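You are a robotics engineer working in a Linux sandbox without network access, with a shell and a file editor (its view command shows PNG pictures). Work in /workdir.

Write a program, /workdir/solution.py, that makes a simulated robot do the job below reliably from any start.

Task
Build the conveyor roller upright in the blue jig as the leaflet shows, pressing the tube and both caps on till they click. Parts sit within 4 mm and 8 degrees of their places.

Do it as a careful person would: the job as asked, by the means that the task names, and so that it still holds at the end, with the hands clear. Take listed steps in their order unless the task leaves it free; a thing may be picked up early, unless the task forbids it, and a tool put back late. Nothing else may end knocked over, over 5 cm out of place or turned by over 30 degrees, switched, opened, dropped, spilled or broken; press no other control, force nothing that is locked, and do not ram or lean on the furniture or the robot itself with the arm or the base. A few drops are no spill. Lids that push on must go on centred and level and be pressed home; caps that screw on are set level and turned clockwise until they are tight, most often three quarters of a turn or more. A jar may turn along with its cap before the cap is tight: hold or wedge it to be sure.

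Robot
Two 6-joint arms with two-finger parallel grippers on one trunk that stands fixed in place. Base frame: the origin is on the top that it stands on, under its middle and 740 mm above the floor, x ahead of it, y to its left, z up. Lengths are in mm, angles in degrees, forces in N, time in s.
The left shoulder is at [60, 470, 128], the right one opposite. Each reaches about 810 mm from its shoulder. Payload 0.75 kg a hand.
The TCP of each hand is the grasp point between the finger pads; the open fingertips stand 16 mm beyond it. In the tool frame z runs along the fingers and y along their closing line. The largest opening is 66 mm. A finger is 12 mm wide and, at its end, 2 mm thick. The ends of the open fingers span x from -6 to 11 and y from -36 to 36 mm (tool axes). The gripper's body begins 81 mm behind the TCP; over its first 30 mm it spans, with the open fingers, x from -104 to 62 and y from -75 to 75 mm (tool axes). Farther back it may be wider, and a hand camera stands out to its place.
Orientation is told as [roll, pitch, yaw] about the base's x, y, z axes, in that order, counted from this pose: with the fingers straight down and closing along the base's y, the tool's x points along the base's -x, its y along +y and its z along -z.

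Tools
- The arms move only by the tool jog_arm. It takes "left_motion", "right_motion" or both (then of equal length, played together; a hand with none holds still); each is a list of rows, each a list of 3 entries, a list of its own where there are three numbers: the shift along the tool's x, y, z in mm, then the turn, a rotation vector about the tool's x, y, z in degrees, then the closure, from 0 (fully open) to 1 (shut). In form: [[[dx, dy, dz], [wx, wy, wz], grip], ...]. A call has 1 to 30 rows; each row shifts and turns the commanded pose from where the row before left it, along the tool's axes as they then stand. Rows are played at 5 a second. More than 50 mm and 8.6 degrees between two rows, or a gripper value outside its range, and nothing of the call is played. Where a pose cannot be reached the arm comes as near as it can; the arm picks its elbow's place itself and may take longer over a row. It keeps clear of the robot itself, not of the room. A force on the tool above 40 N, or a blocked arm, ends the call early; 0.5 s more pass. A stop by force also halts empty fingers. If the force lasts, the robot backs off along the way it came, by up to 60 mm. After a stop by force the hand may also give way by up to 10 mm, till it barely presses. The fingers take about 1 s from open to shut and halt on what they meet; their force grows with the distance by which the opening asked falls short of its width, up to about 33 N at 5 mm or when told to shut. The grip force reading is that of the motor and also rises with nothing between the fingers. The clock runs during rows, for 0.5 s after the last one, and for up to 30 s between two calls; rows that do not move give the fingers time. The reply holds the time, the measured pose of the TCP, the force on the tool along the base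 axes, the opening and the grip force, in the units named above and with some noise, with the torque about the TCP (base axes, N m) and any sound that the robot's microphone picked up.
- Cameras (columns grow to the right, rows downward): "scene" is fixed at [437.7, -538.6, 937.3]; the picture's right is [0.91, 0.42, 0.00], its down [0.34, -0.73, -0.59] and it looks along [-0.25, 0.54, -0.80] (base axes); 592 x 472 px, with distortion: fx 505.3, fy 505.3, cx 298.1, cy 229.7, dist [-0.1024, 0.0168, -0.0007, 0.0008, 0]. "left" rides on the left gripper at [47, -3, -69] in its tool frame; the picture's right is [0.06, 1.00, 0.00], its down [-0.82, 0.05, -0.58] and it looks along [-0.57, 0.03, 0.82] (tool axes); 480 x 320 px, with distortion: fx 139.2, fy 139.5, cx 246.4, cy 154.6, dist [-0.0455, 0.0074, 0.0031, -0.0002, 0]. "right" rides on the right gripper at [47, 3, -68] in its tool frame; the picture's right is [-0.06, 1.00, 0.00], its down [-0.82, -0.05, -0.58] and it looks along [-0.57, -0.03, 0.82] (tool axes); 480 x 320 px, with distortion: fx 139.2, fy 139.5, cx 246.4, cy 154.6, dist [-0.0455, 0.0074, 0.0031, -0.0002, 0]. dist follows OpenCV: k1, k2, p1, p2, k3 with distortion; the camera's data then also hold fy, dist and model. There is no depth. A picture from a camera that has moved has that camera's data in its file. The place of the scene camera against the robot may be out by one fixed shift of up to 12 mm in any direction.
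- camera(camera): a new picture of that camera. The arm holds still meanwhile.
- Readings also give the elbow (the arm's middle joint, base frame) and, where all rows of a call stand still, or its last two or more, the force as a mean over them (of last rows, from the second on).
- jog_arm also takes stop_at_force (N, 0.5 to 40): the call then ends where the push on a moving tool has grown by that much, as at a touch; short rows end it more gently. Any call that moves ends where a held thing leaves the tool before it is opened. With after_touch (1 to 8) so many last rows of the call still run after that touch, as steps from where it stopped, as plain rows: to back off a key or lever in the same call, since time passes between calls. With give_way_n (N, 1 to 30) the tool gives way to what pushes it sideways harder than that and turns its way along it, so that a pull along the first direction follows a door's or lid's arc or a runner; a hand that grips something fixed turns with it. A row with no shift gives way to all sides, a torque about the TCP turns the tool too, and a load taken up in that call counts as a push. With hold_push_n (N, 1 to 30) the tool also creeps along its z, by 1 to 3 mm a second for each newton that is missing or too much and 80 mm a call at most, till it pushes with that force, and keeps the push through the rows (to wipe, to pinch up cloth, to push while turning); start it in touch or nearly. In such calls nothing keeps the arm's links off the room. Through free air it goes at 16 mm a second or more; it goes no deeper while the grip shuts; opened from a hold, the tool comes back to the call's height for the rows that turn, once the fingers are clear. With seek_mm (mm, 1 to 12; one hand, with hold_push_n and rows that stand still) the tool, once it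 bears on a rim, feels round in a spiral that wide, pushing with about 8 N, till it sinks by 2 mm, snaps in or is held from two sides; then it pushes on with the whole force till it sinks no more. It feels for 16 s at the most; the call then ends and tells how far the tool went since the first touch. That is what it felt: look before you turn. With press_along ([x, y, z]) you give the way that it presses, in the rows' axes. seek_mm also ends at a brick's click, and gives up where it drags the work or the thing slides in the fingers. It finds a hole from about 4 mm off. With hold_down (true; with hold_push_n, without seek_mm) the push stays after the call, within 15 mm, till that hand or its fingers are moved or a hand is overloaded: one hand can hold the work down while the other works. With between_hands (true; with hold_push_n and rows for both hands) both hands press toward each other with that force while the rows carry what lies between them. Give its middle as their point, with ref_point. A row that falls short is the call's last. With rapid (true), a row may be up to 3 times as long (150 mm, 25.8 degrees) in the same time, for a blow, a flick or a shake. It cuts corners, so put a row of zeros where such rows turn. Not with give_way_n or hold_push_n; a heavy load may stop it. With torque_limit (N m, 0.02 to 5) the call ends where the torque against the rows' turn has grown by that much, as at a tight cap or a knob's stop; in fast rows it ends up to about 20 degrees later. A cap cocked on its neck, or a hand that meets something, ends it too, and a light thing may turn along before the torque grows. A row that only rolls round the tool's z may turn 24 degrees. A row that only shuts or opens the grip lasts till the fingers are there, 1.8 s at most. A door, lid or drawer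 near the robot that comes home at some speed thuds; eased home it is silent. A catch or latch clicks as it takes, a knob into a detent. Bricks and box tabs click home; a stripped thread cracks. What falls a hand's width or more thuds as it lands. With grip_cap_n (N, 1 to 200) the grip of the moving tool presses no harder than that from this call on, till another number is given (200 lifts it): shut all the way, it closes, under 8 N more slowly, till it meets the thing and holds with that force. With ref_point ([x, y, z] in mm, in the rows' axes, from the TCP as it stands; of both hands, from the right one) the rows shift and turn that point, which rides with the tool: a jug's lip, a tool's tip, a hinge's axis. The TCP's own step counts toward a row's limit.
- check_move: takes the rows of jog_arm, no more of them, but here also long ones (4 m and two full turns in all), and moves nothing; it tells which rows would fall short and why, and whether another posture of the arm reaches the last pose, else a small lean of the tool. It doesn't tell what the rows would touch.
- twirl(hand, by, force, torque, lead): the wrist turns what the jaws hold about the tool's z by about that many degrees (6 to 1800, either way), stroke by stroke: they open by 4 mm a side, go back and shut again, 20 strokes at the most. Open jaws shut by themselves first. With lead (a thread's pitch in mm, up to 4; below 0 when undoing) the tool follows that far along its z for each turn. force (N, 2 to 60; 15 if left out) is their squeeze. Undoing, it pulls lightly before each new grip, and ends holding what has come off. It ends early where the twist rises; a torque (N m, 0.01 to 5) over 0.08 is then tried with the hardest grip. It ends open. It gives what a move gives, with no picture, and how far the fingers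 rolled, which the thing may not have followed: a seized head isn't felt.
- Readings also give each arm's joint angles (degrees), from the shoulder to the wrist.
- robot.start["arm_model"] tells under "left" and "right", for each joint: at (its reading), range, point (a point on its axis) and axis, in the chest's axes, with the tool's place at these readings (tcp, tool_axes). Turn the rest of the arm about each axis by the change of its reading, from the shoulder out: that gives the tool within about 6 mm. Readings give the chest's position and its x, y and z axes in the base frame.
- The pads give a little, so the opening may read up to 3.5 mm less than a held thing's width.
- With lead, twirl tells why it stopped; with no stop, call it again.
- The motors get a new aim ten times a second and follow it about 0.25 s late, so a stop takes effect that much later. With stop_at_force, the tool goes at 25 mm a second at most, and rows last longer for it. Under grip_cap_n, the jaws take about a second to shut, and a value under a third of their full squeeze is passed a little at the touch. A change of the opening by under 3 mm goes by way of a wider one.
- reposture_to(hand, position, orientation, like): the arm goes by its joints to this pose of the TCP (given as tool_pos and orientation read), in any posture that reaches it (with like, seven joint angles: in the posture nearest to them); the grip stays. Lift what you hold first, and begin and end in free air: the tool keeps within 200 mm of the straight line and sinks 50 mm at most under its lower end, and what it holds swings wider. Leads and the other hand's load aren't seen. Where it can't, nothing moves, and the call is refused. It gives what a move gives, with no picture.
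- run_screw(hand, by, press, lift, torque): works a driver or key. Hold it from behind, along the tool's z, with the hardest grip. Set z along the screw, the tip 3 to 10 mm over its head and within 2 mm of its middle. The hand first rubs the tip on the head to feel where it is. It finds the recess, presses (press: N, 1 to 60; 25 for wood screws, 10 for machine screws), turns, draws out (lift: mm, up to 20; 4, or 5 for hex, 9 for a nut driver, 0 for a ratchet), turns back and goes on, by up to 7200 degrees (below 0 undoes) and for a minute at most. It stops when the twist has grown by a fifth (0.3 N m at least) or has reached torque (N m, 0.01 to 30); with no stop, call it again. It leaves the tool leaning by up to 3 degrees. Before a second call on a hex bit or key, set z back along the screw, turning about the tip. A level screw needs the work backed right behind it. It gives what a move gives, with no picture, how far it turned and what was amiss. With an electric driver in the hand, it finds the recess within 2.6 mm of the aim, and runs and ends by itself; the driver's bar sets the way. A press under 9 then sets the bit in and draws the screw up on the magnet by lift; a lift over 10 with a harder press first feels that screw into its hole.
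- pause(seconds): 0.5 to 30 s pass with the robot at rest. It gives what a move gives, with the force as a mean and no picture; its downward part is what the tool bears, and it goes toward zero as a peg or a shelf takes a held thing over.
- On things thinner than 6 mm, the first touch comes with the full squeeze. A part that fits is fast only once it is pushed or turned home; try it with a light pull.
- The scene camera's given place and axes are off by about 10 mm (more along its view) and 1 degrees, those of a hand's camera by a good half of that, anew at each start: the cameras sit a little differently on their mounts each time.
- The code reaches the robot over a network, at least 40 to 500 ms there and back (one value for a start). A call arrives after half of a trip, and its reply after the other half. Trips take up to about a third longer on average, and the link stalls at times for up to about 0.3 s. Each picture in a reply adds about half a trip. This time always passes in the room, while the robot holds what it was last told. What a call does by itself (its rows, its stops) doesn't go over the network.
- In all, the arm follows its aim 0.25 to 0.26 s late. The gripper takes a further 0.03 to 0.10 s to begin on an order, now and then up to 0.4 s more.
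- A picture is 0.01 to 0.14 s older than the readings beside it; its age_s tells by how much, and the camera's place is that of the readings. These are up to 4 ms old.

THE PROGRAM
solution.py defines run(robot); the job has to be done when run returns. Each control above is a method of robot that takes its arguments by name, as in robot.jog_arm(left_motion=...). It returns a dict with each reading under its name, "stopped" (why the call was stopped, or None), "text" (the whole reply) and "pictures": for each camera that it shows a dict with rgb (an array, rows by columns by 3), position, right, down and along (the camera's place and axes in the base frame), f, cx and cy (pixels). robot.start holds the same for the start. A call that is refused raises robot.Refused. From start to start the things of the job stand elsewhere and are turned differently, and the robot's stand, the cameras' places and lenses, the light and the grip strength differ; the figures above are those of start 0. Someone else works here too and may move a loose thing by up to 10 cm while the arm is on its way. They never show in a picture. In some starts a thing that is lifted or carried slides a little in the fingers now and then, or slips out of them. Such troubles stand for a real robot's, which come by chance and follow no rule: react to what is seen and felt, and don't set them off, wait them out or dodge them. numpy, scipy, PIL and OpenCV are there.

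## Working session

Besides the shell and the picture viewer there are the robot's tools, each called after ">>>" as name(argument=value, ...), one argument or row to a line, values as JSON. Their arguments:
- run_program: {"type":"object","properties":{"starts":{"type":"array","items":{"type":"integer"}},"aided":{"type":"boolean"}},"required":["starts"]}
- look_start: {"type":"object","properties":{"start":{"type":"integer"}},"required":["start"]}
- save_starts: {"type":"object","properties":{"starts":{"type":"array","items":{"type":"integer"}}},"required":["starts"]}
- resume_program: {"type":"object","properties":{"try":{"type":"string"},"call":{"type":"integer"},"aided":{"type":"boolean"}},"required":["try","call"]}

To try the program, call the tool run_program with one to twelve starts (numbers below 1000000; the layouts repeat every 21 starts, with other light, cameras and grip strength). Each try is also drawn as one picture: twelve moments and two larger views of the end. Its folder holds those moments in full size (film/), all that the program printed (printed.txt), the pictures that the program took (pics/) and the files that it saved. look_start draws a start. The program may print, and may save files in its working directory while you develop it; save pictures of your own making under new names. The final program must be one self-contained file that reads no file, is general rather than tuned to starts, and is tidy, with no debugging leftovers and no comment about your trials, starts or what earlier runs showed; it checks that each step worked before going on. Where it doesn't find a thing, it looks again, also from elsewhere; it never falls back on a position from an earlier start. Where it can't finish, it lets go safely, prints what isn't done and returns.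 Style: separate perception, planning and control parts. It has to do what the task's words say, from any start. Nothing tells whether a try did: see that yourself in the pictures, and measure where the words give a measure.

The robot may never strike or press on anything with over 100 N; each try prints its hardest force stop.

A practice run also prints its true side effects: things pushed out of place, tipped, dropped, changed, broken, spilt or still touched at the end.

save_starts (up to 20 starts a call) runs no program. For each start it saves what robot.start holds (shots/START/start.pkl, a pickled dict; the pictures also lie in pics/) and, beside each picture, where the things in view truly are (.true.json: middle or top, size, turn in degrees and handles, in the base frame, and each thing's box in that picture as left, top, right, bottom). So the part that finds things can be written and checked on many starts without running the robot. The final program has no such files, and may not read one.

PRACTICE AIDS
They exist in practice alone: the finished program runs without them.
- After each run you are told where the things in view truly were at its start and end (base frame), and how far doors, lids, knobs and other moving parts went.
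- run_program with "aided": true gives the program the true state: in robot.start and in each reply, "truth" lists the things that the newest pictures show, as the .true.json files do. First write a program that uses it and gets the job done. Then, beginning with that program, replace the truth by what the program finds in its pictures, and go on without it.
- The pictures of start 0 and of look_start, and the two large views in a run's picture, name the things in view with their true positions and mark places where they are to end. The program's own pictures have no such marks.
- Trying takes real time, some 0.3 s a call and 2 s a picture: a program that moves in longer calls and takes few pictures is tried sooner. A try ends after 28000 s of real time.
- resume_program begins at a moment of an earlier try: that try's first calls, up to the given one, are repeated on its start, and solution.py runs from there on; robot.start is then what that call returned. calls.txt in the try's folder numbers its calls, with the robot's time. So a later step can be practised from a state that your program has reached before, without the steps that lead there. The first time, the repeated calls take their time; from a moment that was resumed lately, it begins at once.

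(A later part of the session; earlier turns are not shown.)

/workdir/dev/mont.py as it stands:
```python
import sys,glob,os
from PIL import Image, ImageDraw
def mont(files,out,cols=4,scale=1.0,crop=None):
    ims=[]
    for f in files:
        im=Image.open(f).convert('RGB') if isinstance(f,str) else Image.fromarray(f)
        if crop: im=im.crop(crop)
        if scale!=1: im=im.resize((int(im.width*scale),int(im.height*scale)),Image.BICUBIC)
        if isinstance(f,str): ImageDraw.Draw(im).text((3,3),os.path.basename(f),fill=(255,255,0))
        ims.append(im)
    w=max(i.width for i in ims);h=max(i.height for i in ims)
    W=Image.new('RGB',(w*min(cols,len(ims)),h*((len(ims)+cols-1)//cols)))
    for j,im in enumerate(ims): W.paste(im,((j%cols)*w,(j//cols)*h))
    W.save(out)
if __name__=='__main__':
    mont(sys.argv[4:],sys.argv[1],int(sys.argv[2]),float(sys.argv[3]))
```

```bash
cd /workdir/runs/007_start1; ls; cat printed.txt | cut -c1-260
```

```text
calls.txt
film
film.png
log.pkl
ov_01_steel1.png
ov_02_steel2.png
ov_03_steel3.png
ov_04_steel_held.png
ov_05_steel_jig.png
ov_06_steel_jig_held.png
ov_07_steel_aligned.png
ov_08_black1.png
ov_09_black2.png
ov_10_black3.png
ov_11_black_held.png
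ov_12_black_jig.png
ov_13_black_jig_held.png
ov_14_black_aligned.png
ov_15_roller1.png
ov_16_roller2.png
ov_17_roller3.png
ov_18_roller_held.png
ov_19_roller_jig.png
ov_20_roller_jig_held.png
ov_21_roller_aligned.png
ov_22_yellow1.png
ov_23_yellow2.png
ov_24_yellow3.png
ov_25_yellow_held.png
ov_26_yellow_jig.png
ov_27_yellow_jig_held.png
ov_28_yellow_aligned.png
ov_29_red1.png
ov_30_red2.png
ov_31_red3.png
ov_32_red_held.png
ov_33_red_jig.png
ov_34_red_jig_held.png
ov_35_red_aligned.png
pics
printed.txt
solution.py
===== steel
mount [ 38.5   2.2 -58.4] 1.0
  measure steel1 [ 0.1 -2.2 -0.4 -0.2  1.1  0. ] [0.6 0.3 1.6 0.1 0.2 0. ] {0: 0.9, 1: 0.74} err [-0.2  1.1  0. ]
hover t 12.8 p [490.7 371.6 230.8] err [ 0.1 -0.6  2.2] [-0.  -0.3 -0.2] F [ 4.5 -1.5 -0.4] w 66.0 0.0  
  measure steel2 [-0.1  0.5  0.2 -0.1 -0.1  0. ] [0.5 0.2 1.1 0.1 0.1 0. ] {0: 0.81, 1: 0.71} err [-0.3  1.   0. ]
down t 21.4 p [491.3 372.4 156.8] err [ 0.8 -0.4  1. ] [-0.2 -0.3 -0.1] F [ 1.9 -1.3  2.9] w 66.0 0.2  
down t 22.4 p [490.2 372.5 155.9] err [-0.3 -0.3  0.1] [-0.1  0.  -0.1] F [ 4.1 -1.4  1.7] w 66.0 0.0  
  measure steel3 [-0.6  0.1 -0.5 -0.1 -0.1  0. ] [0.2 0.1 0.2 0.1 0.1 0. ] {0: 0.6, 1: 0.61} err [-0.4  0.8  0. ]
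down t 24.2 p [489.9 372.7 155.7] err [ 0.  -0.1  0.4] [-0.2 -0.1 -0.1] F [-0.9 -0.9 -1. ] w 66.0 0.1  
grip t 26.1 p [490.1 372.7 155.9] F [-1.6  0.1 -0.7] w 11.2 32.6  
grip t 27.5 p [490.1 372.7 156. ] F [-1.2 -0.  -0. ] w 11.2 33.1  
     truth steel ([488.0, 375.0, 104.0], 0)
  pull t 28.6 p [489.5 372.9 157.6] err [-0.4  0.1 -2.7] [ 0.   0.  -0.2] F [-4.8  1.9 -3.6] w 11.2 33.0  
  pull t 29.7 p [490.4 372.8 165.6] err [ 0.5 -0.   0.3] [0.1 0.  0.1] F [-1.7 -0.4 -6. ] w 11.2 33.0  
  pull t 30.7 p [490.  373.3 168.9] err [ 0.1  0.5 -1.4] [-0.   0.3  0.2] F [-0.3 -0.9 -6.5] w 11.2 32.8  
  pull t 31.9 p [490.1 373.  175.4] err [0.2 0.2 0.1] [-0.1 -0.  -0.1] F [-0.3 -0.4 -7. ] w 11.2 33.0  
  pull t 32.9 p [489.6 372.8 178.9] err [-0.3 -0.  -1.4] [-0.   0.2 -0.2] F [-2.6  0.9 -6.4] w 11.2 33.5  
  pull t 34.1 p [490.8 373.3 186. ] err [0.9 0.5 0.7] [ 0.1 -0.2  0.2] F [ 0.4  0.5 -5.7] w 11.2 32.2  
  pull t 35.2 p [489.9 372.7 190.1] err [ 0.  -0.1 -0.2] [-0.1  0.1 -0.2] F [-3.   0.6 -6.5] w 11.2 32.8  
  pull t 36.2 p [490.1 372.5 194.8] err [ 0.2 -0.3 -0.5] [-0.1 -0.   0. ] F [-3.2  1.5 -6.4] w 11.2 33.0  
lifted t 38.1 p [490.4 372.9 234.6] F [-10.4   2.6  -7.4] w 11.2 32.7  
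  inhand steel [ 0.3 -0.2 -1.7  0.2 -1.2 -0. ] [0.2 0.  0.1 0.1 0.1 0. ] 0.860655737704918 H [  0.3  -0.1 148.7] [ 0.  0. -1.]
     truth steel ([488.0, 375.0, 182.0], 0)
at jig t 43.8 p [238.7 199.6 206.9] F [ 0.  -0.7  1.9] w 11.2 32.9  
  measure steel_jig [-7.  -2.8 -1.6  1.8  1.4  0. ] [1.7 1.6 1.  0.5 0.5 0. ] {0: 0.75} err [1.4 2.3 0. ]
  inhand steel_jig [-0.  -0.1  0.1  0.1  0.1 -0. ] [0.2 0.  0.1 0.1 0.1 0. ] 0.8617886178861789 H [  0.4  -0.5 148.7] [ 0.  0. -1.]
     truth steel ([240.0, 207.0, 154.0], 2)
aligned t 51.5 p [231.2 195.2 198.9] err [-0.5 -0.7 -0.2] [0.  0.2 0.1] F [-0.5  0.1 -2.7] w 11.2 33.3  
  measure steel_aligned [-0.3 -0.2 -0.5  0.1  0.1  0. ] [1.1 1.1 0.9 0.4 0.4 0. ] {0: 0.85} err [1.5 2.4 0. ]
    glide t 60.1 p [230.8 195.3 194.8] err [-0.6 -0.4  0.1] [ 0.1 -0.2 -0. ] F [0.2 0.1 1.9] w 11.2 32.6  
    glide t 61.2 p [231.3 195.3 190.6] err [-0.1 -0.4  0.1] [ 0.2 -0.1  0.1] F [ 0.6 -1.8  2. ] w 11.2 32.7  
    glide t 62.2 p [231.5 195.9 187.5] err [0.1 0.2 1.3] [-0.   0.1  0.1] F [ 2.2 -4.4  1.3] w 11.2 33.3  
    glide t 63.3 p [231.3 195.9 181. ] err [-0.1  0.2 -1. ] [ 0.1  0.1 -0. ] F [ 1.9 -0.8  2.5] w 11.2 32.8  
    glide t 64.5 p [231.5 195.5 179.2] err [ 0.1 -0.2  1.4] [ 0.  0. -0.] F [ 2.2 -4.4  2.5] w 11.2 32.9  
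    glide t 65.5 p [231.3 196.  172.3] err [-0.1  0.3 -1.3] [ 0.1  0.1 -0. ] F [ 1.7 -1.7  1.7] w 11.2 33.2  
     truth steel ([234.0, 202.0, 119.0], 2)
     truth steel ([234.0, 202.0, 119.0], 2)
    glide t 67.6 p [231.4 195.6 167. ] err [-0.  -0.1 -0.7] [ 0.3  0.2 -0. ] F [-0.3 -0.7  1.9] w 11.2 33.2  
    glide t 68.7 p [231.6 196.  164. ] err [0.2 0.3 0.9] [-0.  -0.  -0.1] F [ 3.6 -6.3  3.5] w 11.2 32.8  
    glide t 70.0 p [232.4 194.3 162.4] err [ 1.  -1.4  3.8] [-0.8 -0.5  0.1] F [ 3.2 -4.2 17.3] w 11.2 33.3  
     truth steel ([235.0, 201.0, 110.0], 2)

push 6 t 72.9 p [231.5 195.8 162.6] F [ 1.4 -0.9  8.5] w 11.2 33.2  
   foot z 16.010908331911562
     truth steel ([234.0, 202.0, 110.0], 2)
ease t 74.5 p [231.1 197.5 162.5] F [ 0.6  2.9 -6.8] w 11.2 33.4  
open t 76.5 p [231.4 197.5 162.5] F [ 1.  -1.5  1. ] w 66.0 0.0  
     truth steel ([237.0, 202.0, 110.0], 0)
     truth steel ([237.0, 202.0, 110.0], 0)
===== black
  measure black1 [-3.4 -2.8  0.6 -0.6 -0.2 -0. ] [0.7 0.6 0.4 0.5 0.6 0. ] {0: 0.87} err [0.9 2.2 0. ]
hover t 87.7 p [243.  328.5  74.7] err [ 0.4 -0.2  0.1] [-0.1 -0.1 -0. ] F [-3.4  2.3 -0.1] w 66.0 0.0  
  measure black2 [ 0.8 -0.5  0.4  0.1 -0.2  0. ] [0.2 0.2 0.2 0.3 0.3 0. ] {0: 0.85} err [1. 2. 0.]
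down t 89.8 p [242.2 328.9  48.3] err [-1.2  0.7 -2.2] [ 0.1 -0.  -0.1] F [-0.5 -1.9  3.9] w 66.0 0.2  
down t 92.0 p [242.9 327.9  50.7] err [-0.5 -0.3  0.2] [ 0.1 -0.1 -0.1] F [-3.2  4.1  0.9] w 66.0 0.0  
  measure black3 [ 0.5  0.1 -0.3  0.3 -0.3  0. ] [0.1 0.1 0.1 0.3 0.3 0. ] {0: 0.72} err [1.2 1.7 0. ]
down t 96.0 p [244.6 328.4  51.2] err [0.7 0.1 0.9] [-0.3 -0.2 -0.1] F [ 0.4 -0.8  0.1] w 66.0 0.0  
grip t 98.0 p [244.7 328.6  51.3] F [-0.1 -0.1  0.1] w 42.2 32.8  
grip t 99.5 p [244.8 328.6  51.3] F [-0.5  0.4 -0.1] w 42.2 32.9  
     truth black ([244.0, 333.0, 23.0], 0)
lifted t 101.1 p [243.9 328.5  89.7] F [ 0.7  0.4 -5.7] w 42.2 33.3  
  inhand black [ 0.2  0.4 -0.3 -0.4 -0.1  0. ] [0.1 0.1 0.2 0.4 0.2 0. ] 0.7352941176470589 H [ 3.5  0.3 50.1] [-0. -0. -1.]
     truth black ([243.0, 333.0, 62.0], 0)
at jig t 106.5 p [267.2 161.1 270. ] F [-3.5  6.5 -5.4] w 42.2 33.0  
  measure black_jig [ 4.9  1.2  1.8 -0.2 -0.7  0. ] [0.2 0.1 0.9 0.1 0.1 0. ] {0: 0.86, 1: 0.77} err [1. 1. 0.]
  inhand black_jig [-0.1  0.2  0.2  0.4  0.1  0. ] [0.1 0.1 0.2 0.4 0.2 0. ] 0.6470588235294118 H [ 3.5  0.2 50.3] [-0. -0. -1.]
     truth steel ([237.0, 202.0, 110.0], 0)
aligned t 114.7 p [236.  196.9 267.1] err [-0.4  0.4  0.2] [ 0.2 -0.  -0. ] F [-1.4  2.2 -4. ] w 42.2 32.7  
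  measure black_aligned [-1.3 -1.5 -5.9  0.1  0.2  0. ] [1.9 1.8 2.3 0.4 0.4 0. ] {0: 0.78} err [1.2 1.2 0. ]
    glide t 117.5 p [235.6 195.2 257.3] err [0.5 0.2 0.2] [-0.1 -0.3 -0.1] F [ 5.6 -6.6  4.3] w 42.2 32.8  
    glide t 118.9 p [233.9 194.1 253.1] err [-1.2 -0.9  0.2] [-0.2  0.1  0.3] F [ 0.4 -0.4  2.3] w 42.2 32.8  
    glide t 120.0 p [234.4 194.7 248.4] err [-0.7 -0.3 -0.3] [-0.1  0.2  0.3] F [ 1.5 -4.3  3.7] w 42.2 32.8  
    glide t 121.0 p [235.3 195.5 242.9] err [ 0.2  0.5 -1.5] [ 0.3 -0.  -0. ] F [ 2.5 -4.1  3.3] w 42.2 33.2  
    glide t 122.1 p [235.1 195.6 241.3] err [0.  0.6 1.1] [ 0.1 -0.2 -0.1] F [ 4.  -7.3  2.6] w 42.2 32.7  
    glide t 123.1 p [235.1 194.4 235.9] err [ 0.  -0.6 -0.1] [ 0.2  0.2 -0. ] F [ 0.1 -0.4  3.1] w 42.2 33.3  
     truth black ([235.0, 201.0, 207.0], 1)
     truth steel ([236.0, 201.0, 110.0], 0)
    glide t 124.7 p [235.1 195.1 224.4] err [0.  0.1 0.1] [-0.1 -0.1 -0. ] F [ 5.1 -6.7  2.5] w 42.2 32.8  
    glide t 125.8 p [235.1 195.7 212.9] err [0.  0.7 0.2] [ 0.  -0.1 -0. ] F [ 0.4 -0.6  2.1] w 42.2 32.8  
    glide t 126.8 p [234.7 195.2 200.7] err [-0.4  0.2 -0.4] [ 0.2  0.  -0.1] F [ 0.5 -0.9  2.2] w 42.2 32.6  
    glide t 127.9 p [234.8 194.8 189. ] err [-0.3 -0.2 -0.5] [ 0.1 -0.  -0.1] F [1.1 0.3 3.3] w 42.2 32.7  
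    glide t 129.1 p [234.8 194.8 178.3] err [-0.3 -0.2  0.4] [0.2 0.4 0.1] F [ 0.3 -1.1  4.1] w 42.2 32.7  
    glide t 130.3 p [234.3 195.3 166.4] err [-0.8  0.3  0.1] [-0.2  0.   0.1] F [ 1.9 -1.1  3.2] w 42.2 32.9  
    glide t 131.3 p [234.6 195.7 154.7] err [-0.5  0.7 -0. ] [0.  0.  0.1] F [ 0.7 -0.9  4.1] w 42.2 32.8  
    glide t 132.4 p [234.8 195.3 142.7] err [-0.3  0.3 -0.4] [0.3 0.2 0.1] F [ 0.6 -0.7  3. ] w 42.2 32.2  
    glide t 133.5 p [235.7 195.2 131.3] err [ 0.6  0.2 -0.2] [-0.1  0.1  0.1] F [-0.4 -1.1  3.6] w 42.2 32.8  
open t 135.9 p [236.1 194.9 130.9] F [ 0.6 -1.7  1.5] w 66.0 0.0  
     truth black ([237.0, 201.0, 65.0], 0)
     truth steel ([237.0, 202.0, 110.0], 0)
===== roller
  measure roller1 [-6.4 -4.   0.4  1.2 -0.6 -0. ] [0.3 0.3 0.4 0.3 0.3 0. ] {0: 0.84} err [2.4 0.6 0. ]
hover t 151.9 p [ 82.7  73.6 129.1] err [-0.1  0.1  0.7] [-0.1 -0.  -0. ] F [-0.3  5.8 -2.5] w 66.0 0.1  
  measure roller2 [-0.  -0.4  1.  -0.1  0.   0. ] [0.2 0.1 0.2 0.2 0.2 0. ] {0: 0.84} err [2.3 0.6 0. ]
down t 154.4 p [82.5 73.5 93.1] err [-0.3  0.4  0.8] [-0.1  0.1 -0.1] F [-0.7 -1.   3.8] w 66.0 0.1  
down t 154.4 p [82.5 73.5 93.1] err [-0.3  0.4  0.8] [-0.1  0.1 -0.1] F [-0.7 -1.   3.8] w 66.0 0.1  
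  measure roller3 [ 0.1 -0.6  0.9  0.1 -0.1  0. ] [0.1 0.1 0.1 0.2 0.2 0. ] {0: 0.83} err [2.4 0.5 0. ]
down t 157.3 p [83.5 72.8 92.8] err [ 0.7  0.3 -0.4] [ 0.2 -0.1  0.2] F [ 0.3  0.4 -0.5] w 66.0 0.1  
grip t 159.3 p [83.6 72.6 93. ] F [-0.3  2.1 -0.3] w 49.6 32.8  
grip t 160.8 p [83.6 72.5 93. ] F [0.  2.2 0.1] w 49.6 32.5  
     truth roller ([89.0, 79.0, 50.0], 0)
lifted t 162.7 p [ 83.4  73.2 129. ] F [ 0.4  0.6 -9.1] w 49.6 32.7  
  inhand roller [-0.2  0.7 -0.2  0.2  0.5  0. ] [0.1 0.  0.1 0.1 0.1 0. ] 0.9513888888888888 H [ 2.6 -0.4 90.4] [-0.  0. -1.]
     truth roller ([88.0, 80.0, 86.0], 0)
at jig t 168.2 p [260.7 161.3 314.5] F [-2.6  4.2 -9. ] w 49.6 33.0  
  measure roller_jig [ 1.8  1.8  3.3 -1.   0.4 -0. ] [0.3 0.3 1.2 0.1 0.1 0. ] {0: 0.33, 1: 0.93, 2: 0.71} err [1.4 0.9 0. ]
  inhand roller_jig [ 0.   0.1 -0.   0.  -0.   0. ] [0.1 0.1 0.1 0.1 0.1 0. ] 0.9305555555555556 H [ 2.6 -0.4 90.4] [-0.  0. -1.]
     truth steel ([237.0, 202.0, 110.0], 0)
aligned t 175.3 p [236.8 197.3 303.2] err [ 0.6 -0.3 -1.2] [0.2 0.1 0.2] F [ 0.3  0.1 -3.7] w 49.6 32.6  
  measure roller_aligned [-0.7 -0.4 -5.9  0.1  0.1  0. ] [1.4 1.4 2.3 0.3 0.3 0. ] {0: 0.85, 2: 0.76} err [1.5 1.  0. ]
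    glide t 181.4 p [235.4 197.1 293.9] err [-0.1 -0.1  1.1] [-0.3 -0.2  0.2] F [ 4.6 -6.8  2. ] w 49.6 32.3  
    glide t 182.6 p [235.  196.6 286.9] err [-0.5 -0.6 -1.1] [ 0.  -0.1 -0.1] F [ 3.2 -4.9  1.2] w 49.6 32.9  
    glide t 183.7 p [235.2 196.6 283.5] err [-0.3 -0.6  0.3] [ 0.1 -0.  -0. ] F [ 4.3 -7.5  1.9] w 49.6 32.8  
    glide t 184.7 p [235.3 198.  279.3] err [-0.2  0.8  0.9] [ 0.1 -0.  -0. ] F [ 3.7 -8.2  2.6] w 49.6 32.4  
    glide t 185.8 p [236.  196.9 272.7] err [ 0.5 -0.3 -0.8] [-0.2 -0.1 -0. ] F [ 3.  -5.7  0.4] w 49.6 32.8  
     truth roller ([237.0, 202.0, 231.0], 0)
     truth steel ([237.0, 202.0, 110.0], 0)
    glide t 187.4 p [235.  197.4 259.1] err [-0.5  0.2  0.9] [ 0.1  0.1 -0.1] F [ 6.3 -7.4 -0.1] w 49.6 32.6  
    glide t 188.5 p [234.9 197.4 244.5] err [-0.6  0.2  0.7] [-0.3 -0.2  0.1] F [ 4.8 -6.4  0.9] w 49.6 32.4  
    glide t 189.7 p [235.5 198.1 229.8] err [-0.   0.9  0.5] [-0.3  0.1  0. ] F [-1.4 -0.2 -1.2] w 49.6 33.1  
    glide t 190.8 p [235.1 197.  215.4] err [-0.4 -0.2  0.5] [-0.   0.2  0. ] F [ 0.7 -1.5 -0.6] w 49.6 32.6  
    glide t 191.8 p [235.6 196.3 200.5] err [ 0.1 -0.9  0.1] [-0.  0. -0.] F [0.9 0.  0.6] w 49.6 33.0  
    glide t 192.9 p [235.8 197.7 185.8] err [ 0.3  0.5 -0.2] [ 0.1 -0.  -0. ] F [ 0.  -1.5  0.5] w 49.6 32.4  
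    glide t 194.1 p [235.6 196.8 170.3] err [ 0.1 -0.4 -1.2] [ 0.  -0.1  0.1] F [-0.2 -2.4  0.5] w 49.6 32.9  
    glide t 195.7 p [236.7 197.5 166.5] err [1.2 0.3 1.1] [-0.2  0.  -0. ] F [ 0.1 -2.2  4.7] w 49.6 32.4  {'heard': 'snap'}
    glide t 196.8 p [236.6 195.8 165.6] err [ 1.1 -1.4  5.1] [-0.7 -0.3 -0.1] F [ 0.3 -2.  19. ] w 49.7 33.0  
    glide t 197.8 p [235.9 196.1 163.5] err [ 0.4 -1.1  8. ] [-1.  -0.7  0.2] F [ 0.1 -1.7 22. ] w 49.8 33.3  
     truth roller ([237.0, 202.0, 124.0], 0)
.0001, 1.0]]
push 10 t 200.7 p [235.5 197.6 162.8] F [-0.  -0.5 11.2] w 49.6 33.1  
   foot z 81.23835040104079
     truth roller ([237.0, 203.0, 124.0], 1)
.0001, 1.0]]
push 18 t 204.1 p [236.1 196.4 162.4] F [-0.2 -0.6 18.1] w 49.7 33.1  
   foot z 80.83594218349907
     truth roller ([237.0, 202.0, 124.0], 0)
.0001, 1.0]]
push 28 t 207.5 p [236.9 195.  150.5] F [-1.3  0.2 22.4] w 49.8 33.5  
   foot z 68.95201624114746
     truth roller ([237.0, 202.0, 124.0], 0)
ease t 209.1 p [236.9 195.1 150. ] F [-1.4  0.3 16. ] w 49.7 32.6  
open t 211.2 p [237.1 195.1 150.1] F [ 0.6 -1.9  1.6] w 65.6 0.1  {'left hand out of reach, approached as far as the arm can': "row 1 (row 1: the arm can't take that pose from this posture; short by 0.0 mm and 3.0 degrees)"}
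     truth roller ([237.0, 202.0, 124.0], 0)
     truth steel ([237.0, 202.0, 110.0], 0)
===== yellow
  measure yellow1 [-13.1  14.9  -3.    0.2   0.1   0. ] [0.9 0.9 2.8 1.2 1.3 0. ] {0: 0.08} err [1.7 1.1 0. ]
hover t 222.2 p [169.4 -10.   52.4] err [-0.2  0.5 -0.3] [-0.  -0.1  0.2] F [  2.5 -11.6  -1.3] w 65.6 0.1  
  measure yellow2 [-0.8  2.1 -3.6 -0.  -0.1 -0. ] [0.6 0.6 1.  0.7 0.9 0. ] {0: 0.13} err [1.7 1.  0. ]
down t 229.9 p [168.6  -9.3  26.9] err [-0.1 -0.9 -1. ] [0.2 0.1 0. ] F [ 0.6 -3.1  3. ] w 65.6 0.0  
down t 232.1 p [169.   -8.3  27.9] err [0.3 0.1 0. ] [-0.   0.   0.1] F [-0.7  4.4  1.6] w 65.6 0.0  
  measure yellow3 [ 3.7  1.9 -0.5 -0.2 -0.1  0. ] [0.3 0.3 0.7 0.8 0.8 0. ] {0: 0.11} err [1.5 0.9 0. ]
down t 240.3 p [172.3  -6.6  27.9] err [-0.1 -0.1  0.5] [ 0.  -0.1  0.1] F [-0.8  3.9 -1.1] w 65.6 0.0  
grip t 242.3 p [172.3  -6.6  28.5] F [-0.7  3.2 -1.2] w 0.0 23.4  
grip t 243.9 p [172.3  -6.9  28.8] F [-0.7  4.3 -1.8] w 0.0 23.0  
     truth yellow ([158.0, 29.0, 14.0], 0)
lifted t 245.6 p [171.6  -5.9  68.9] F [ 0.   0.7 -4.6] w 0.0 23.1  
  inhand yellow [-1.6  0.  -0.7 -0.1  0.6  0. ] [0.4 0.4 0.7 1.2 1.2 0. ] 0.14285714285714285 H [ 1.4  0.2 34.3] [-0.  0. -1.]
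     truth yellow ([158.0, 29.0, 14.0], 0)
at jig t 250.9 p [258.4 167.  258.3] F [ 2.6 -5.3  3.3] w 0.0 23.2  
  measure yellow_jig [ 0.8  0.   8.4 -0.5 -0.1  0. ] [0.2 0.2 0.4 0.1 0.1 0. ] {0: 0.8, 1: 0.47, 3: 1.0} err [1.  0.9 0. ]
  inhand yellow_jig [ 0.2 -0.  -1.8  0.1 -0.8 -0. ] [0.4 0.5 0.6 1.4 1.1 0. ] 0.13333333333333333 H [ 1.1  0.1 32.5] [ 0.  0. -1.]
     truth steel ([237.0, 202.0, 110.0], 0)
aligned t 256.5 p [236.6 197.6 249.3] err [ 0.9 -0.4  0.3] [-0.3 -0.1  0.1] F [-1.1  0.7 -1. ] w 0.0 23.3  
  measure yellow_aligned [-0.9 -0.7 -2.4  0.2  0.3 -0. ] [0.3 0.3 1.4 0.1 0.1 0. ] {0: 0.81, 3: 0.78} err [1.2 1.2 0. ]
    glide t 260.5 p [235.8 196.7 243.7] err [ 0.9 -0.5  2.4] [-0.2 -0.2  0.1] F [ 3.  -5.2  2.1] w 0.0 22.8  
    glide t 261.5 p [234.8 196.2 236.6] err [-0.1 -1.   0.2] [-0.2 -0.2 -0. ] F [ 1.3 -2.9  4.1] w 0.0 23.0  
    glide t 262.7 p [236.  197.3 232.1] err [1.1 0.1 0.6] [-0.2 -0.1  0.1] F [-0.3 -2.6  3.6] w 0.0 23.0  
    glide t 263.8 p [234.4 197.2 227.1] err [-0.5 -0.   0.6] [ 0.1 -0.1  0.1] F [ 1.8 -1.8  3.6] w 0.0 23.0  
    glide t 264.9 p [235.4 195.5 224. ] err [ 0.5 -1.7  2.4] [-0.4 -0.2  0.1] F [ 1.3 -4.5 15.8] w 0.0 22.9  
     truth yellow ([158.0, 29.0, 14.0], 0)
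     truth steel ([238.0, 201.0, 110.0], 1)
    glide t 267.1 p [235.6 196.  224. ] err [ 0.7 -1.2  4.6] [-0.8 -0.5  0.1] F [ 2.7 -4.9 18.7] w 0.0 23.0  
    glide t 268.2 p [236.2 195.2 223.9] err [ 1.3 -2.   9.2] [-1.2 -0.6 -0. ] F [ 0.8 -2.9 31.8] w 0.0 23.2  
     truth yellow ([158.0, 29.0, 14.0], 0)
.0001, 1.0]]
push 10 t 271.1 p [234.9 197.3 223.6] F [-1.5  2.2 15.6] w 0.0 23.3  
   foot z 193.98565907594926
     truth yellow ([158.0, 29.0, 14.0], 0)
.0002, 1.0]]
push 18 t 274.5 p [235.7 195.5 223.9] F [ 0.3 -1.1 22.8] w 0.0 23.1  
   foot z 194.2740794340333
     truth yellow ([158.0, 29.0, 14.0], 0)
.0002, 1.0]]
push 28 t 277.9 p [236.6 194.4 223.8] F [ 1.7 -4.  33.1] w 0.0 23.2  
   foot z 194.16270697077357
     truth yellow ([158.0, 29.0, 14.0], 0)
ease t 279.6 p [235.7 195.5 224. ] F [-0.6  0.1 23.5] w 0.0 23.5  
open t 282.8 p [235.8 195.6 224.2] F [ 1.  -2.3  2.1] w 66.0 0.0  {'left hand out of reach, approached as far as the arm can': "row 1 (row 1: the arm can't take that pose from this posture; short by 0.0 mm and 3.0 degrees)"}
     truth yellow ([158.0, 29.0, 14.0], 0)
     truth steel ([238.0, 201.0, 110.0], 1)
===== red
  measure red1 [-1.9 -1.8 -3.1  1.1  0.5  0. ] [0.8 0.7 0.9 0.8 0.8 0. ] {0: 0.92} err [2.3 1.7 0. ]
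hover t 296.4 p [404.5 275.7  45. ] err [ 0.2 -0.2  0.1] [-0.2 -0.2 -0.1] F [-5.3  3.2  0. ] w 66.0 0.0  
  measure red2 [ 0.5 -0.6  0.6 -0.5  0.7  0. ] [0.4 0.4 0.6 0.6 0.6 0. ] {0: 0.98} err [1.8 2.4 0. ]
down t 299.6 p [407.3 273.2  19.4] err [ 2.6 -2.1  1. ] [-0.1 -0.4  0.1] F [ 0.9 -1.1  3.7] w 66.0 0.1  
down t 301.8 p [404.7 275.4  18.8] err [-0.   0.1  0.4] [0.  0.  0.2] F [ 6.2 -4.  -2. ] w 66.0 0.1  
  measure red3 [ 0.2 -0.7  0.8 -0.   0.4 -0. ] [0.2 0.1 0.4 0.5 0.5 0. ] {0: 0.9} err [1.8 2.8 0. ]
down t 304.7 p [405.4 274.1  19.6] err [ 0.4 -0.6  0.3] [-0.  -0.2  0.1] F [ 1.9 -1.7 -0.7] w 66.0 0.0  
grip t 306.4 p [405.8 274.6  19.7] F [ 1.1 -0.6 -0.4] w 19.4 32.3  
grip t 307.8 p [405.8 274.5  19.8] F [ 1.2 -0.3  0.2] w 19.4 32.8  
     truth red ([404.0, 279.0, 10.0], 0)
lifted t 309.5 p [404.7 274.9  63.6] F [-1.5  1.3 -5.7] w 19.4 32.7  
  inhand red [ 0.1 -0.3  0.4  0.2 -0.6 -0. ] [0.3 0.2 0.5 0.9 0.8 0. ] 0.8709677419354839 H [ 3.  -0.1 21.8] [ 0.  0. -1.]
     truth red ([403.0, 279.0, 54.0], 0)
at jig t 314.9 p [259.5 170.4 246.3] F [ 1.6 -1.   1.1] w 19.4 33.1  
  measure red_jig [ 0.7 -0.1 -0.2  0.8 -0.1  0. ] [0.2 0.2 0.7 0.1 0.1 0. ] {0: 0.62, 1: 0.45, 4: 0.26} err [2.5 2.7 0. ]
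  inhand red_jig [-0.1 -0.1  0.  -0.1  0.2 -0. ] [0.3 0.2 0.5 0.9 0.8 0. ] 0.8709677419354839 H [ 3.  -0.2 21.8] [ 0.  0. -1.]
     truth steel ([238.0, 201.0, 110.0], 1)
aligned t 325.6 p [236.9 196.4 235.5] err [ 0.1  0.8 -0.2] [ 0.1  0.  -0. ] F [ 2.1 -2.8  1.8] w 19.4 33.5  
  measure red_aligned [-0.2 -2.4 -2.3  0.3  0.3 -0. ] [0.3 0.3 1.1 0.2 0.2 0. ] {0: 0.52, 3: 0.24, 4: 0.25} err [2.8 3.  0. ]
    glide t 329.6 p [236.4 193.4 228. ] err [-0.3  0.2 -0.1] [-0.  0. -0.] F [ 3.  -4.   4.3] w 19.4 32.6  
    glide t 330.7 p [237.  192.7 224.1] err [ 0.3 -0.5  1. ] [-0.1 -0.1 -0. ] F [ 1.8 -2.   3.8] w 19.4 32.8  
    glide t 331.8 p [236.8 193.6 220.3] err [0.1 0.4 2.1] [ 0.1 -0.1 -0. ] F [ 1.7 -2.4  3.7] w 19.4 33.2  
    glide t 332.9 p [237.  192.7 212.4] err [ 0.3 -0.5 -0.9] [ 0.1  0.2 -0. ] F [-0.2 -0.4  5.3] w 19.4 32.9  
    glide t 333.9 p [236.6 193.1 212.3] err [-0.1 -0.1  3.9] [-0.6 -0.3  0.1] F [ 3.4 -5.1  8.9] w 19.4 33.2  
     truth red ([237.0, 200.0, 202.0], 1)
     truth steel ([237.0, 201.0, 110.0], 1)
.0001, 1.0]]
heard: snap
push 10 t 337.4 p [236.8 193.1 211.1] F [ 2.6 -4.2 13. ] w 19.4 32.8  {'heard': 'snap'}
   foot z 194.6634756550997
     truth red ([237.0, 199.0, 201.0], 2)
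.0001, 1.0]]
push 18 t 340.8 p [237.4 192.2 211.3] F [ 1.9 -3.  21.3] w 19.4 33.3  
   foot z 194.8052676767585
     truth red ([238.0, 198.0, 201.0], 1)
.0002, 1.0]]
push 28 t 344.3 p [238.9 189.8 200.9] F [ 1.2 -2.6 27.6] w 19.4 33.0  
   foot z 184.3692560110754
     truth red ([239.0, 196.0, 201.0], 2)
ease t 345.9 p [238.5 191.1 199.5] F [-1.2  2.2 18.3] w 19.2 32.5  
open t 348.9 p [238.6 191.  199.6] F [ 0.7 -1.4  1.5] w 65.8 0.1  {'left hand out of reach, approached as far as the arm can': "row 1 (row 1: the arm can't take that pose from this posture; short by 0.0 mm and 3.0 degrees)"}
     truth red ([237.0, 198.0, 201.0], 1)
     truth steel ([237.0, 200.0, 110.0], 1)
```

```bash
cd /workdir/runs/007_start1; python3 /workdir/dev/mont.py /tmp/m.png 6 0.5 ov_0[1-9]*.png ov_1*.png ov_2[0-4]*.png; cat ../../shots/1/*scene*.true.json 2>/dev/null | head -c 1500; ls ../../shots/1 ../../shots/1/pics
```

```text
../../shots/1:
pics
start.pkl

../../shots/1/pics:
000_left.json
000_left.png
000_left.true.json
000_right.json
000_right.png
000_right.true.json
000_scene.json
000_scene.png
000_scene.true.json
```

View /tmp/m.png

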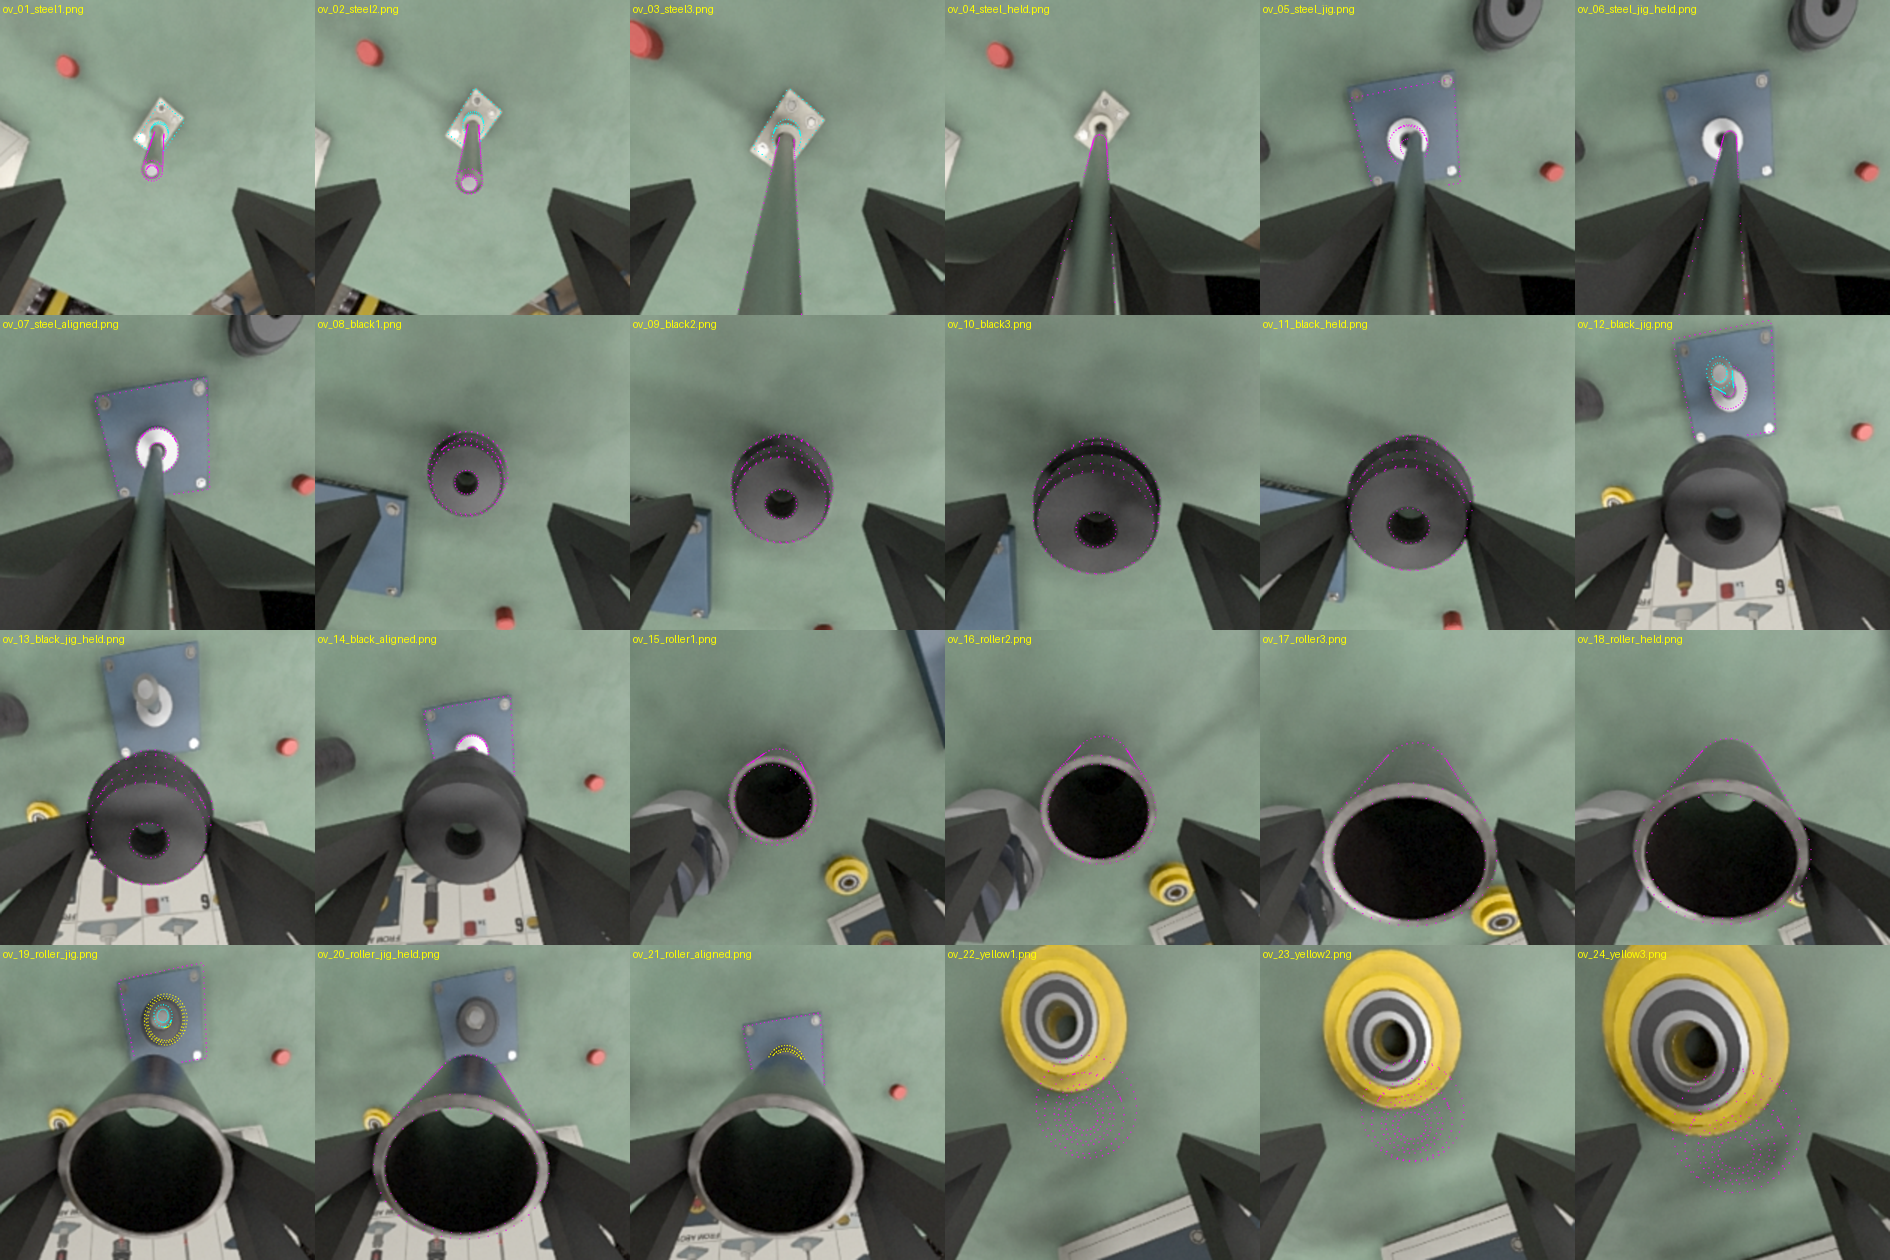

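```bash
cd /workdir/dev; cat > /tmp/a.py <<'E'
import pickle
L=pickle.load(open('/workdir/runs/007_start1/log.pkl','rb'))
for tag,cam,r,rep in L:
    y=[t for t in r['truth'] if t['name'].startswith('yellow')]
    print(tag,rep['time'],rep['left_tool_pos'],y and y[0]['centre'])
print(r['truth'])
print(r.keys(), r['pictures'][cam].keys())
s=pickle.load(open('/workdir/shots/0/start.pkl','rb'))
print(s.keys()); print(s['text'][:3000])
E
python3 /tmp/a.py; cat ../shots/0/pics/000_scene.true.json | head -c 2500; python3 mont.py /tmp/m.png 4 0.8 $(for i in 0 1 2 3 4 5 6 7 8 9 10 11; do mkdir -p /tmp/s; cp ../shots/$i/pics/000_scene.png /tmp/s/s$i.png; echo /tmp/s/s$i.png; done)
```

```text
 3.3 [489.1, 374.8, 259.3] [182.0, -23.0, 14.0]
steel1 3.3 [489.1, 374.8, 259.3] [182.0, -23.0, 14.0]
steel2 12.8 [490.7, 371.6, 230.8] [182.0, -23.0, 14.0]
steel3 22.4 [490.2, 372.5, 155.9] [182.0, -23.0, 14.0]
lift 38.1 [490.4, 372.9, 234.6] [182.0, -23.0, 14.0]
steel_jig 43.8 [238.7, 199.6, 206.9] [182.0, -23.0, 14.0]
steel_aligned 51.5 [231.2, 195.2, 198.9] [182.0, -23.0, 14.0]
in 65.5 [231.3, 196.0, 172.3] [182.0, -23.0, 14.0]
in 65.5 [231.3, 196.0, 172.3] [182.0, -23.0, 14.0]
push 72.9 [231.5, 195.8, 162.6] [182.0, -23.0, 14.0]
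after 79.2 [231.0, 195.8, 266.8] [182.0, -23.0, 14.0]
black1 83.3 [244.5, 330.3, 107.4] [182.0, -23.0, 14.0]
black2 87.7 [243.0, 328.5, 74.7] [182.0, -23.0, 14.0]
black3 92.0 [242.9, 327.9, 50.7] [182.0, -23.0, 14.0]
lift 101.1 [243.9, 328.5, 89.7] [182.0, -23.0, 14.0]
black_jig 106.5 [267.2, 161.1, 270.0] [182.0, -23.0, 14.0]
black_aligned 114.7 [236.0, 196.9, 267.1] [182.0, -23.0, 14.0]
in 123.1 [235.1, 194.4, 235.9] [182.0, -23.0, 14.0]
in 133.5 [235.7, 195.2, 131.3] [182.0, -23.0, 14.0]
after 139.2 [234.9, 194.4, 261.8] [182.0, -23.0, 14.0]
roller1 143.3 [88.8, 76.4, 160.0] [182.0, -23.0, 14.0]
roller2 151.9 [82.7, 73.6, 129.1] [182.0, -23.0, 14.0]
roller3 154.4 [82.5, 73.5, 93.1] [182.0, -23.0, 14.0]
lift 162.7 [83.4, 73.2, 129.0] [182.0, -23.0, 14.0]
roller_jig 168.2 [260.7, 161.3, 314.5] [182.0, -23.0, 14.0]
roller_aligned 175.3 [236.8, 197.3, 303.2] [182.0, -23.0, 14.0]
in 185.8 [236.0, 196.9, 272.7] [182.0, -23.0, 14.0]
in 194.1 [235.6, 196.8, 170.3] [182.0, -23.0, 14.0]
push 200.7 [235.5, 197.6, 162.8] [182.0, -23.0, 14.0]
push 204.1 [236.1, 196.4, 162.4] [182.0, -23.0, 14.0]
push 207.5 [236.9, 195.0, 150.5] [182.0, -23.0, 14.0]
after 214.0 [235.4, 199.4, 251.6] [182.0, -23.0, 14.0]
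yellow1 219.1 [178.0, -17.0, 59.4] [157.0, 27.0, 14.0]
yellow2 222.2 [169.4, -10.0, 52.4] [157.0, 27.0, 14.0]
yellow3 232.1 [169.0, -8.3, 27.9] [157.0, 27.0, 14.0]
lift 245.6 [171.6, -5.9, 68.9] [158.0, 29.0, 14.0]
yellow_jig 250.9 [258.4, 167.0, 258.3] [158.0, 29.0, 14.0]
yellow_aligned 256.5 [236.6, 197.6, 249.3] [158.0, 29.0, 14.0]
in 264.9 [235.4, 195.5, 224.0] [158.0, 29.0, 14.0]
in 264.9 [235.4, 195.5, 224.0] [158.0, 29.0, 14.0]
push 271.1 [234.9, 197.3, 223.6] [158.0, 29.0, 14.0]
push 274.5 [235.7, 195.5, 223.9] [158.0, 29.0, 14.0]
push 277.9 [236.6, 194.4, 223.8] [158.0, 29.0, 14.0]
after 284.5 [235.7, 197.2, 250.6] [158.0, 29.0, 14.0]
red1 289.3 [402.7, 280.1, 62.4] [158.0, 29.0, 14.0]
red2 296.4 [404.5, 275.7, 45.0] [158.0, 29.0, 14.0]
red3 301.8 [404.7, 275.4, 18.8] [158.0, 29.0, 14.0]
lift 309.5 [404.7, 274.9, 63.6] [158.0, 29.0, 14.0]
red_jig 314.9 [259.5, 170.4, 246.3] [158.0, 29.0, 14.0]
red_aligned 325.6 [236.9, 196.4, 235.5] [158.0, 29.0, 14.0]
in 333.9 [236.6, 193.1, 212.3] [158.0, 29.0, 14.0]
push 337.4 [236.8, 193.1, 211.1] [158.0, 29.0, 14.0]
push 340.8 [237.4, 192.2, 211.3] [158.0, 29.0, 14.0]
push 344.3 [238.9, 189.8, 200.9] [158.0, 29.0, 14.0]
after 351.0 [238.2, 193.1, 248.5] [158.0, 29.0, 14.0]
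 351.0 [238.2, 193.1, 248.5] [158.0, 29.0, 14.0]
[{'name': 'steel spindle', 'centre': [237.0, 200.0, 110.0], 'size': [12.0, 12.0, 195.0], 'yaw': -178.0, 'tilt': 1, 'foot_top_z': [12.0, 207.0]}, {'name': 'black drive pulley', 'centre': [237.0, 201.0, 65.0], 'size': [50.0, 50.0, 46.0], 'yaw': 179.0, 'tilt': 0, 'foot_top_z': [42.0, 88.0]}, {'name': 'roller tube', 'centre': [237.0, 201.0, 124.0], 'size': [50.0, 50.0, 100.0], 'yaw': -98.0, 'tilt': 0, 'foot_top_z': [74.0, 174.0]}, {'name': 'yellow bearing cap', 'centre': [158.0, 29.0, 14.0], 'size': [50.0, 50.0, 28.0], 'yaw': 110.0, 'tilt': 0, 'foot_top_z': [0.0, 28.0]}, {'name': 'red spindle cap', 'centre': [237.0, 198.0, 201.0], 'size': [21.0, 21.0, 20.0], 'yaw': -98.0, 'tilt': 1, 'foot_top_z': [191.0, 211.0]}, {'name': 'leaflet', 'centre': [396.0, -26.0, 133.0], 'size': [420.0, 193.0, 265.0], 'yaw': -134.0, 'tilt': 0, 'foot_top_z': [0.0, 265.0]}]
dict_keys(['stopped', 'text', 'taken', 'truth', 'pictures']) dict_keys(['position', 'right', 'down', 'along', 'f', 'cx', 'cy', 'fy', 'dist', 'model', 'age_s', 'rgb'])
dict_keys(['stopped', 'text', 'time', 'left_tool_pos', 'left_orientation', 'left_contact_force', 'left_wrist_torque', 'left_gripper_width', 'left_grip_force', 'left_joint angles', 'left_elbow', 'right_tool_pos', 'right_orientation', 'right_contact_force', 'right_wrist_torque', 'right_gripper_width', 'right_grip_force', 'right_joint angles', 'right_elbow', 'chest position', 'chest axes', 'pictures', 'arm_model'])
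time: 0.0
left_tool_pos: [397.0, 469.9, 305.9]
left_orientation: [0.1, 0.6, 0.2]
left_contact_force: [0.1, -0.1, -0.1]
left_wrist_torque: [0.02, -0.04, 0.0]
left_gripper_width: 66.1
left_grip_force: 0.1
left_joint angles: [0.1, -2.0, 0.0, 77.4, -0.1, 105.2, 0.2]
left_elbow: [109.1, 470.2, 430.1]
right_tool_pos: [301.6, -460.8, 310.4]
right_orientation: [-0.1, 0.3, -0.1]
right_contact_force: [0.6, -0.3, 0.2]
right_wrist_torque: [0.03, 0.03, 0.03]
right_gripper_width: 66.1
right_grip_force: 0.2
right_joint angles: [2.2, -20.0, 0.0, 94.5, -0.1, 105.8, 2.3]
right_elbow: [13.9, -472.0, 429.9]
chest position: [-0.0, -0.0, 128.0]
chest axes: [[1.0, 0.0, 0.0], [0.0, 1.0, 0.0], [0.0, 0.0, 1.0]]
{"time_s": 0.0, "things": [{"name": "steel spindle", "centre": [20.0, -260.0, 104.0], "size": [12.0, 12.0, 195.0], "yaw": 90.0, "tilt": 0, "foot_top_z": [6.0, 201.0], "box": [147, 267, 173, 313]}, {"name": "black drive pulley", "centre": [198.0, -257.0, 23.0], "size": [50.0, 50.0, 46.0], "yaw": 83.0, "tilt": 0, "foot_top_z": [0.0, 46.0], "box": [237, 337, 263, 358]}, {"name": "roller tube", "centre": [184.0, -149.0, 50.0], "size": [50.0, 50.0, 100.0], "yaw": 144.0, "tilt": 0, "foot_top_z": [0.0, 100.0], "box": [255, 274, 282, 320]}, {"name": "yellow bearing cap", "centre": [143.0, 116.0, 14.0], "size": [50.0, 50.0, 28.0], "yaw": 69.0, "tilt": 0, "foot_top_z": [0.0, 28.0], "box": [295, 198, 317, 218]}, {"name": "red spindle cap", "centre": [94.0, -254.0, 10.0], "size": [21.0, 21.0, 20.0], "yaw": 130.0, "tilt": 0, "foot_top_z": [0.0, 20.0], "box": [199, 325, 212, 339]}]}
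```

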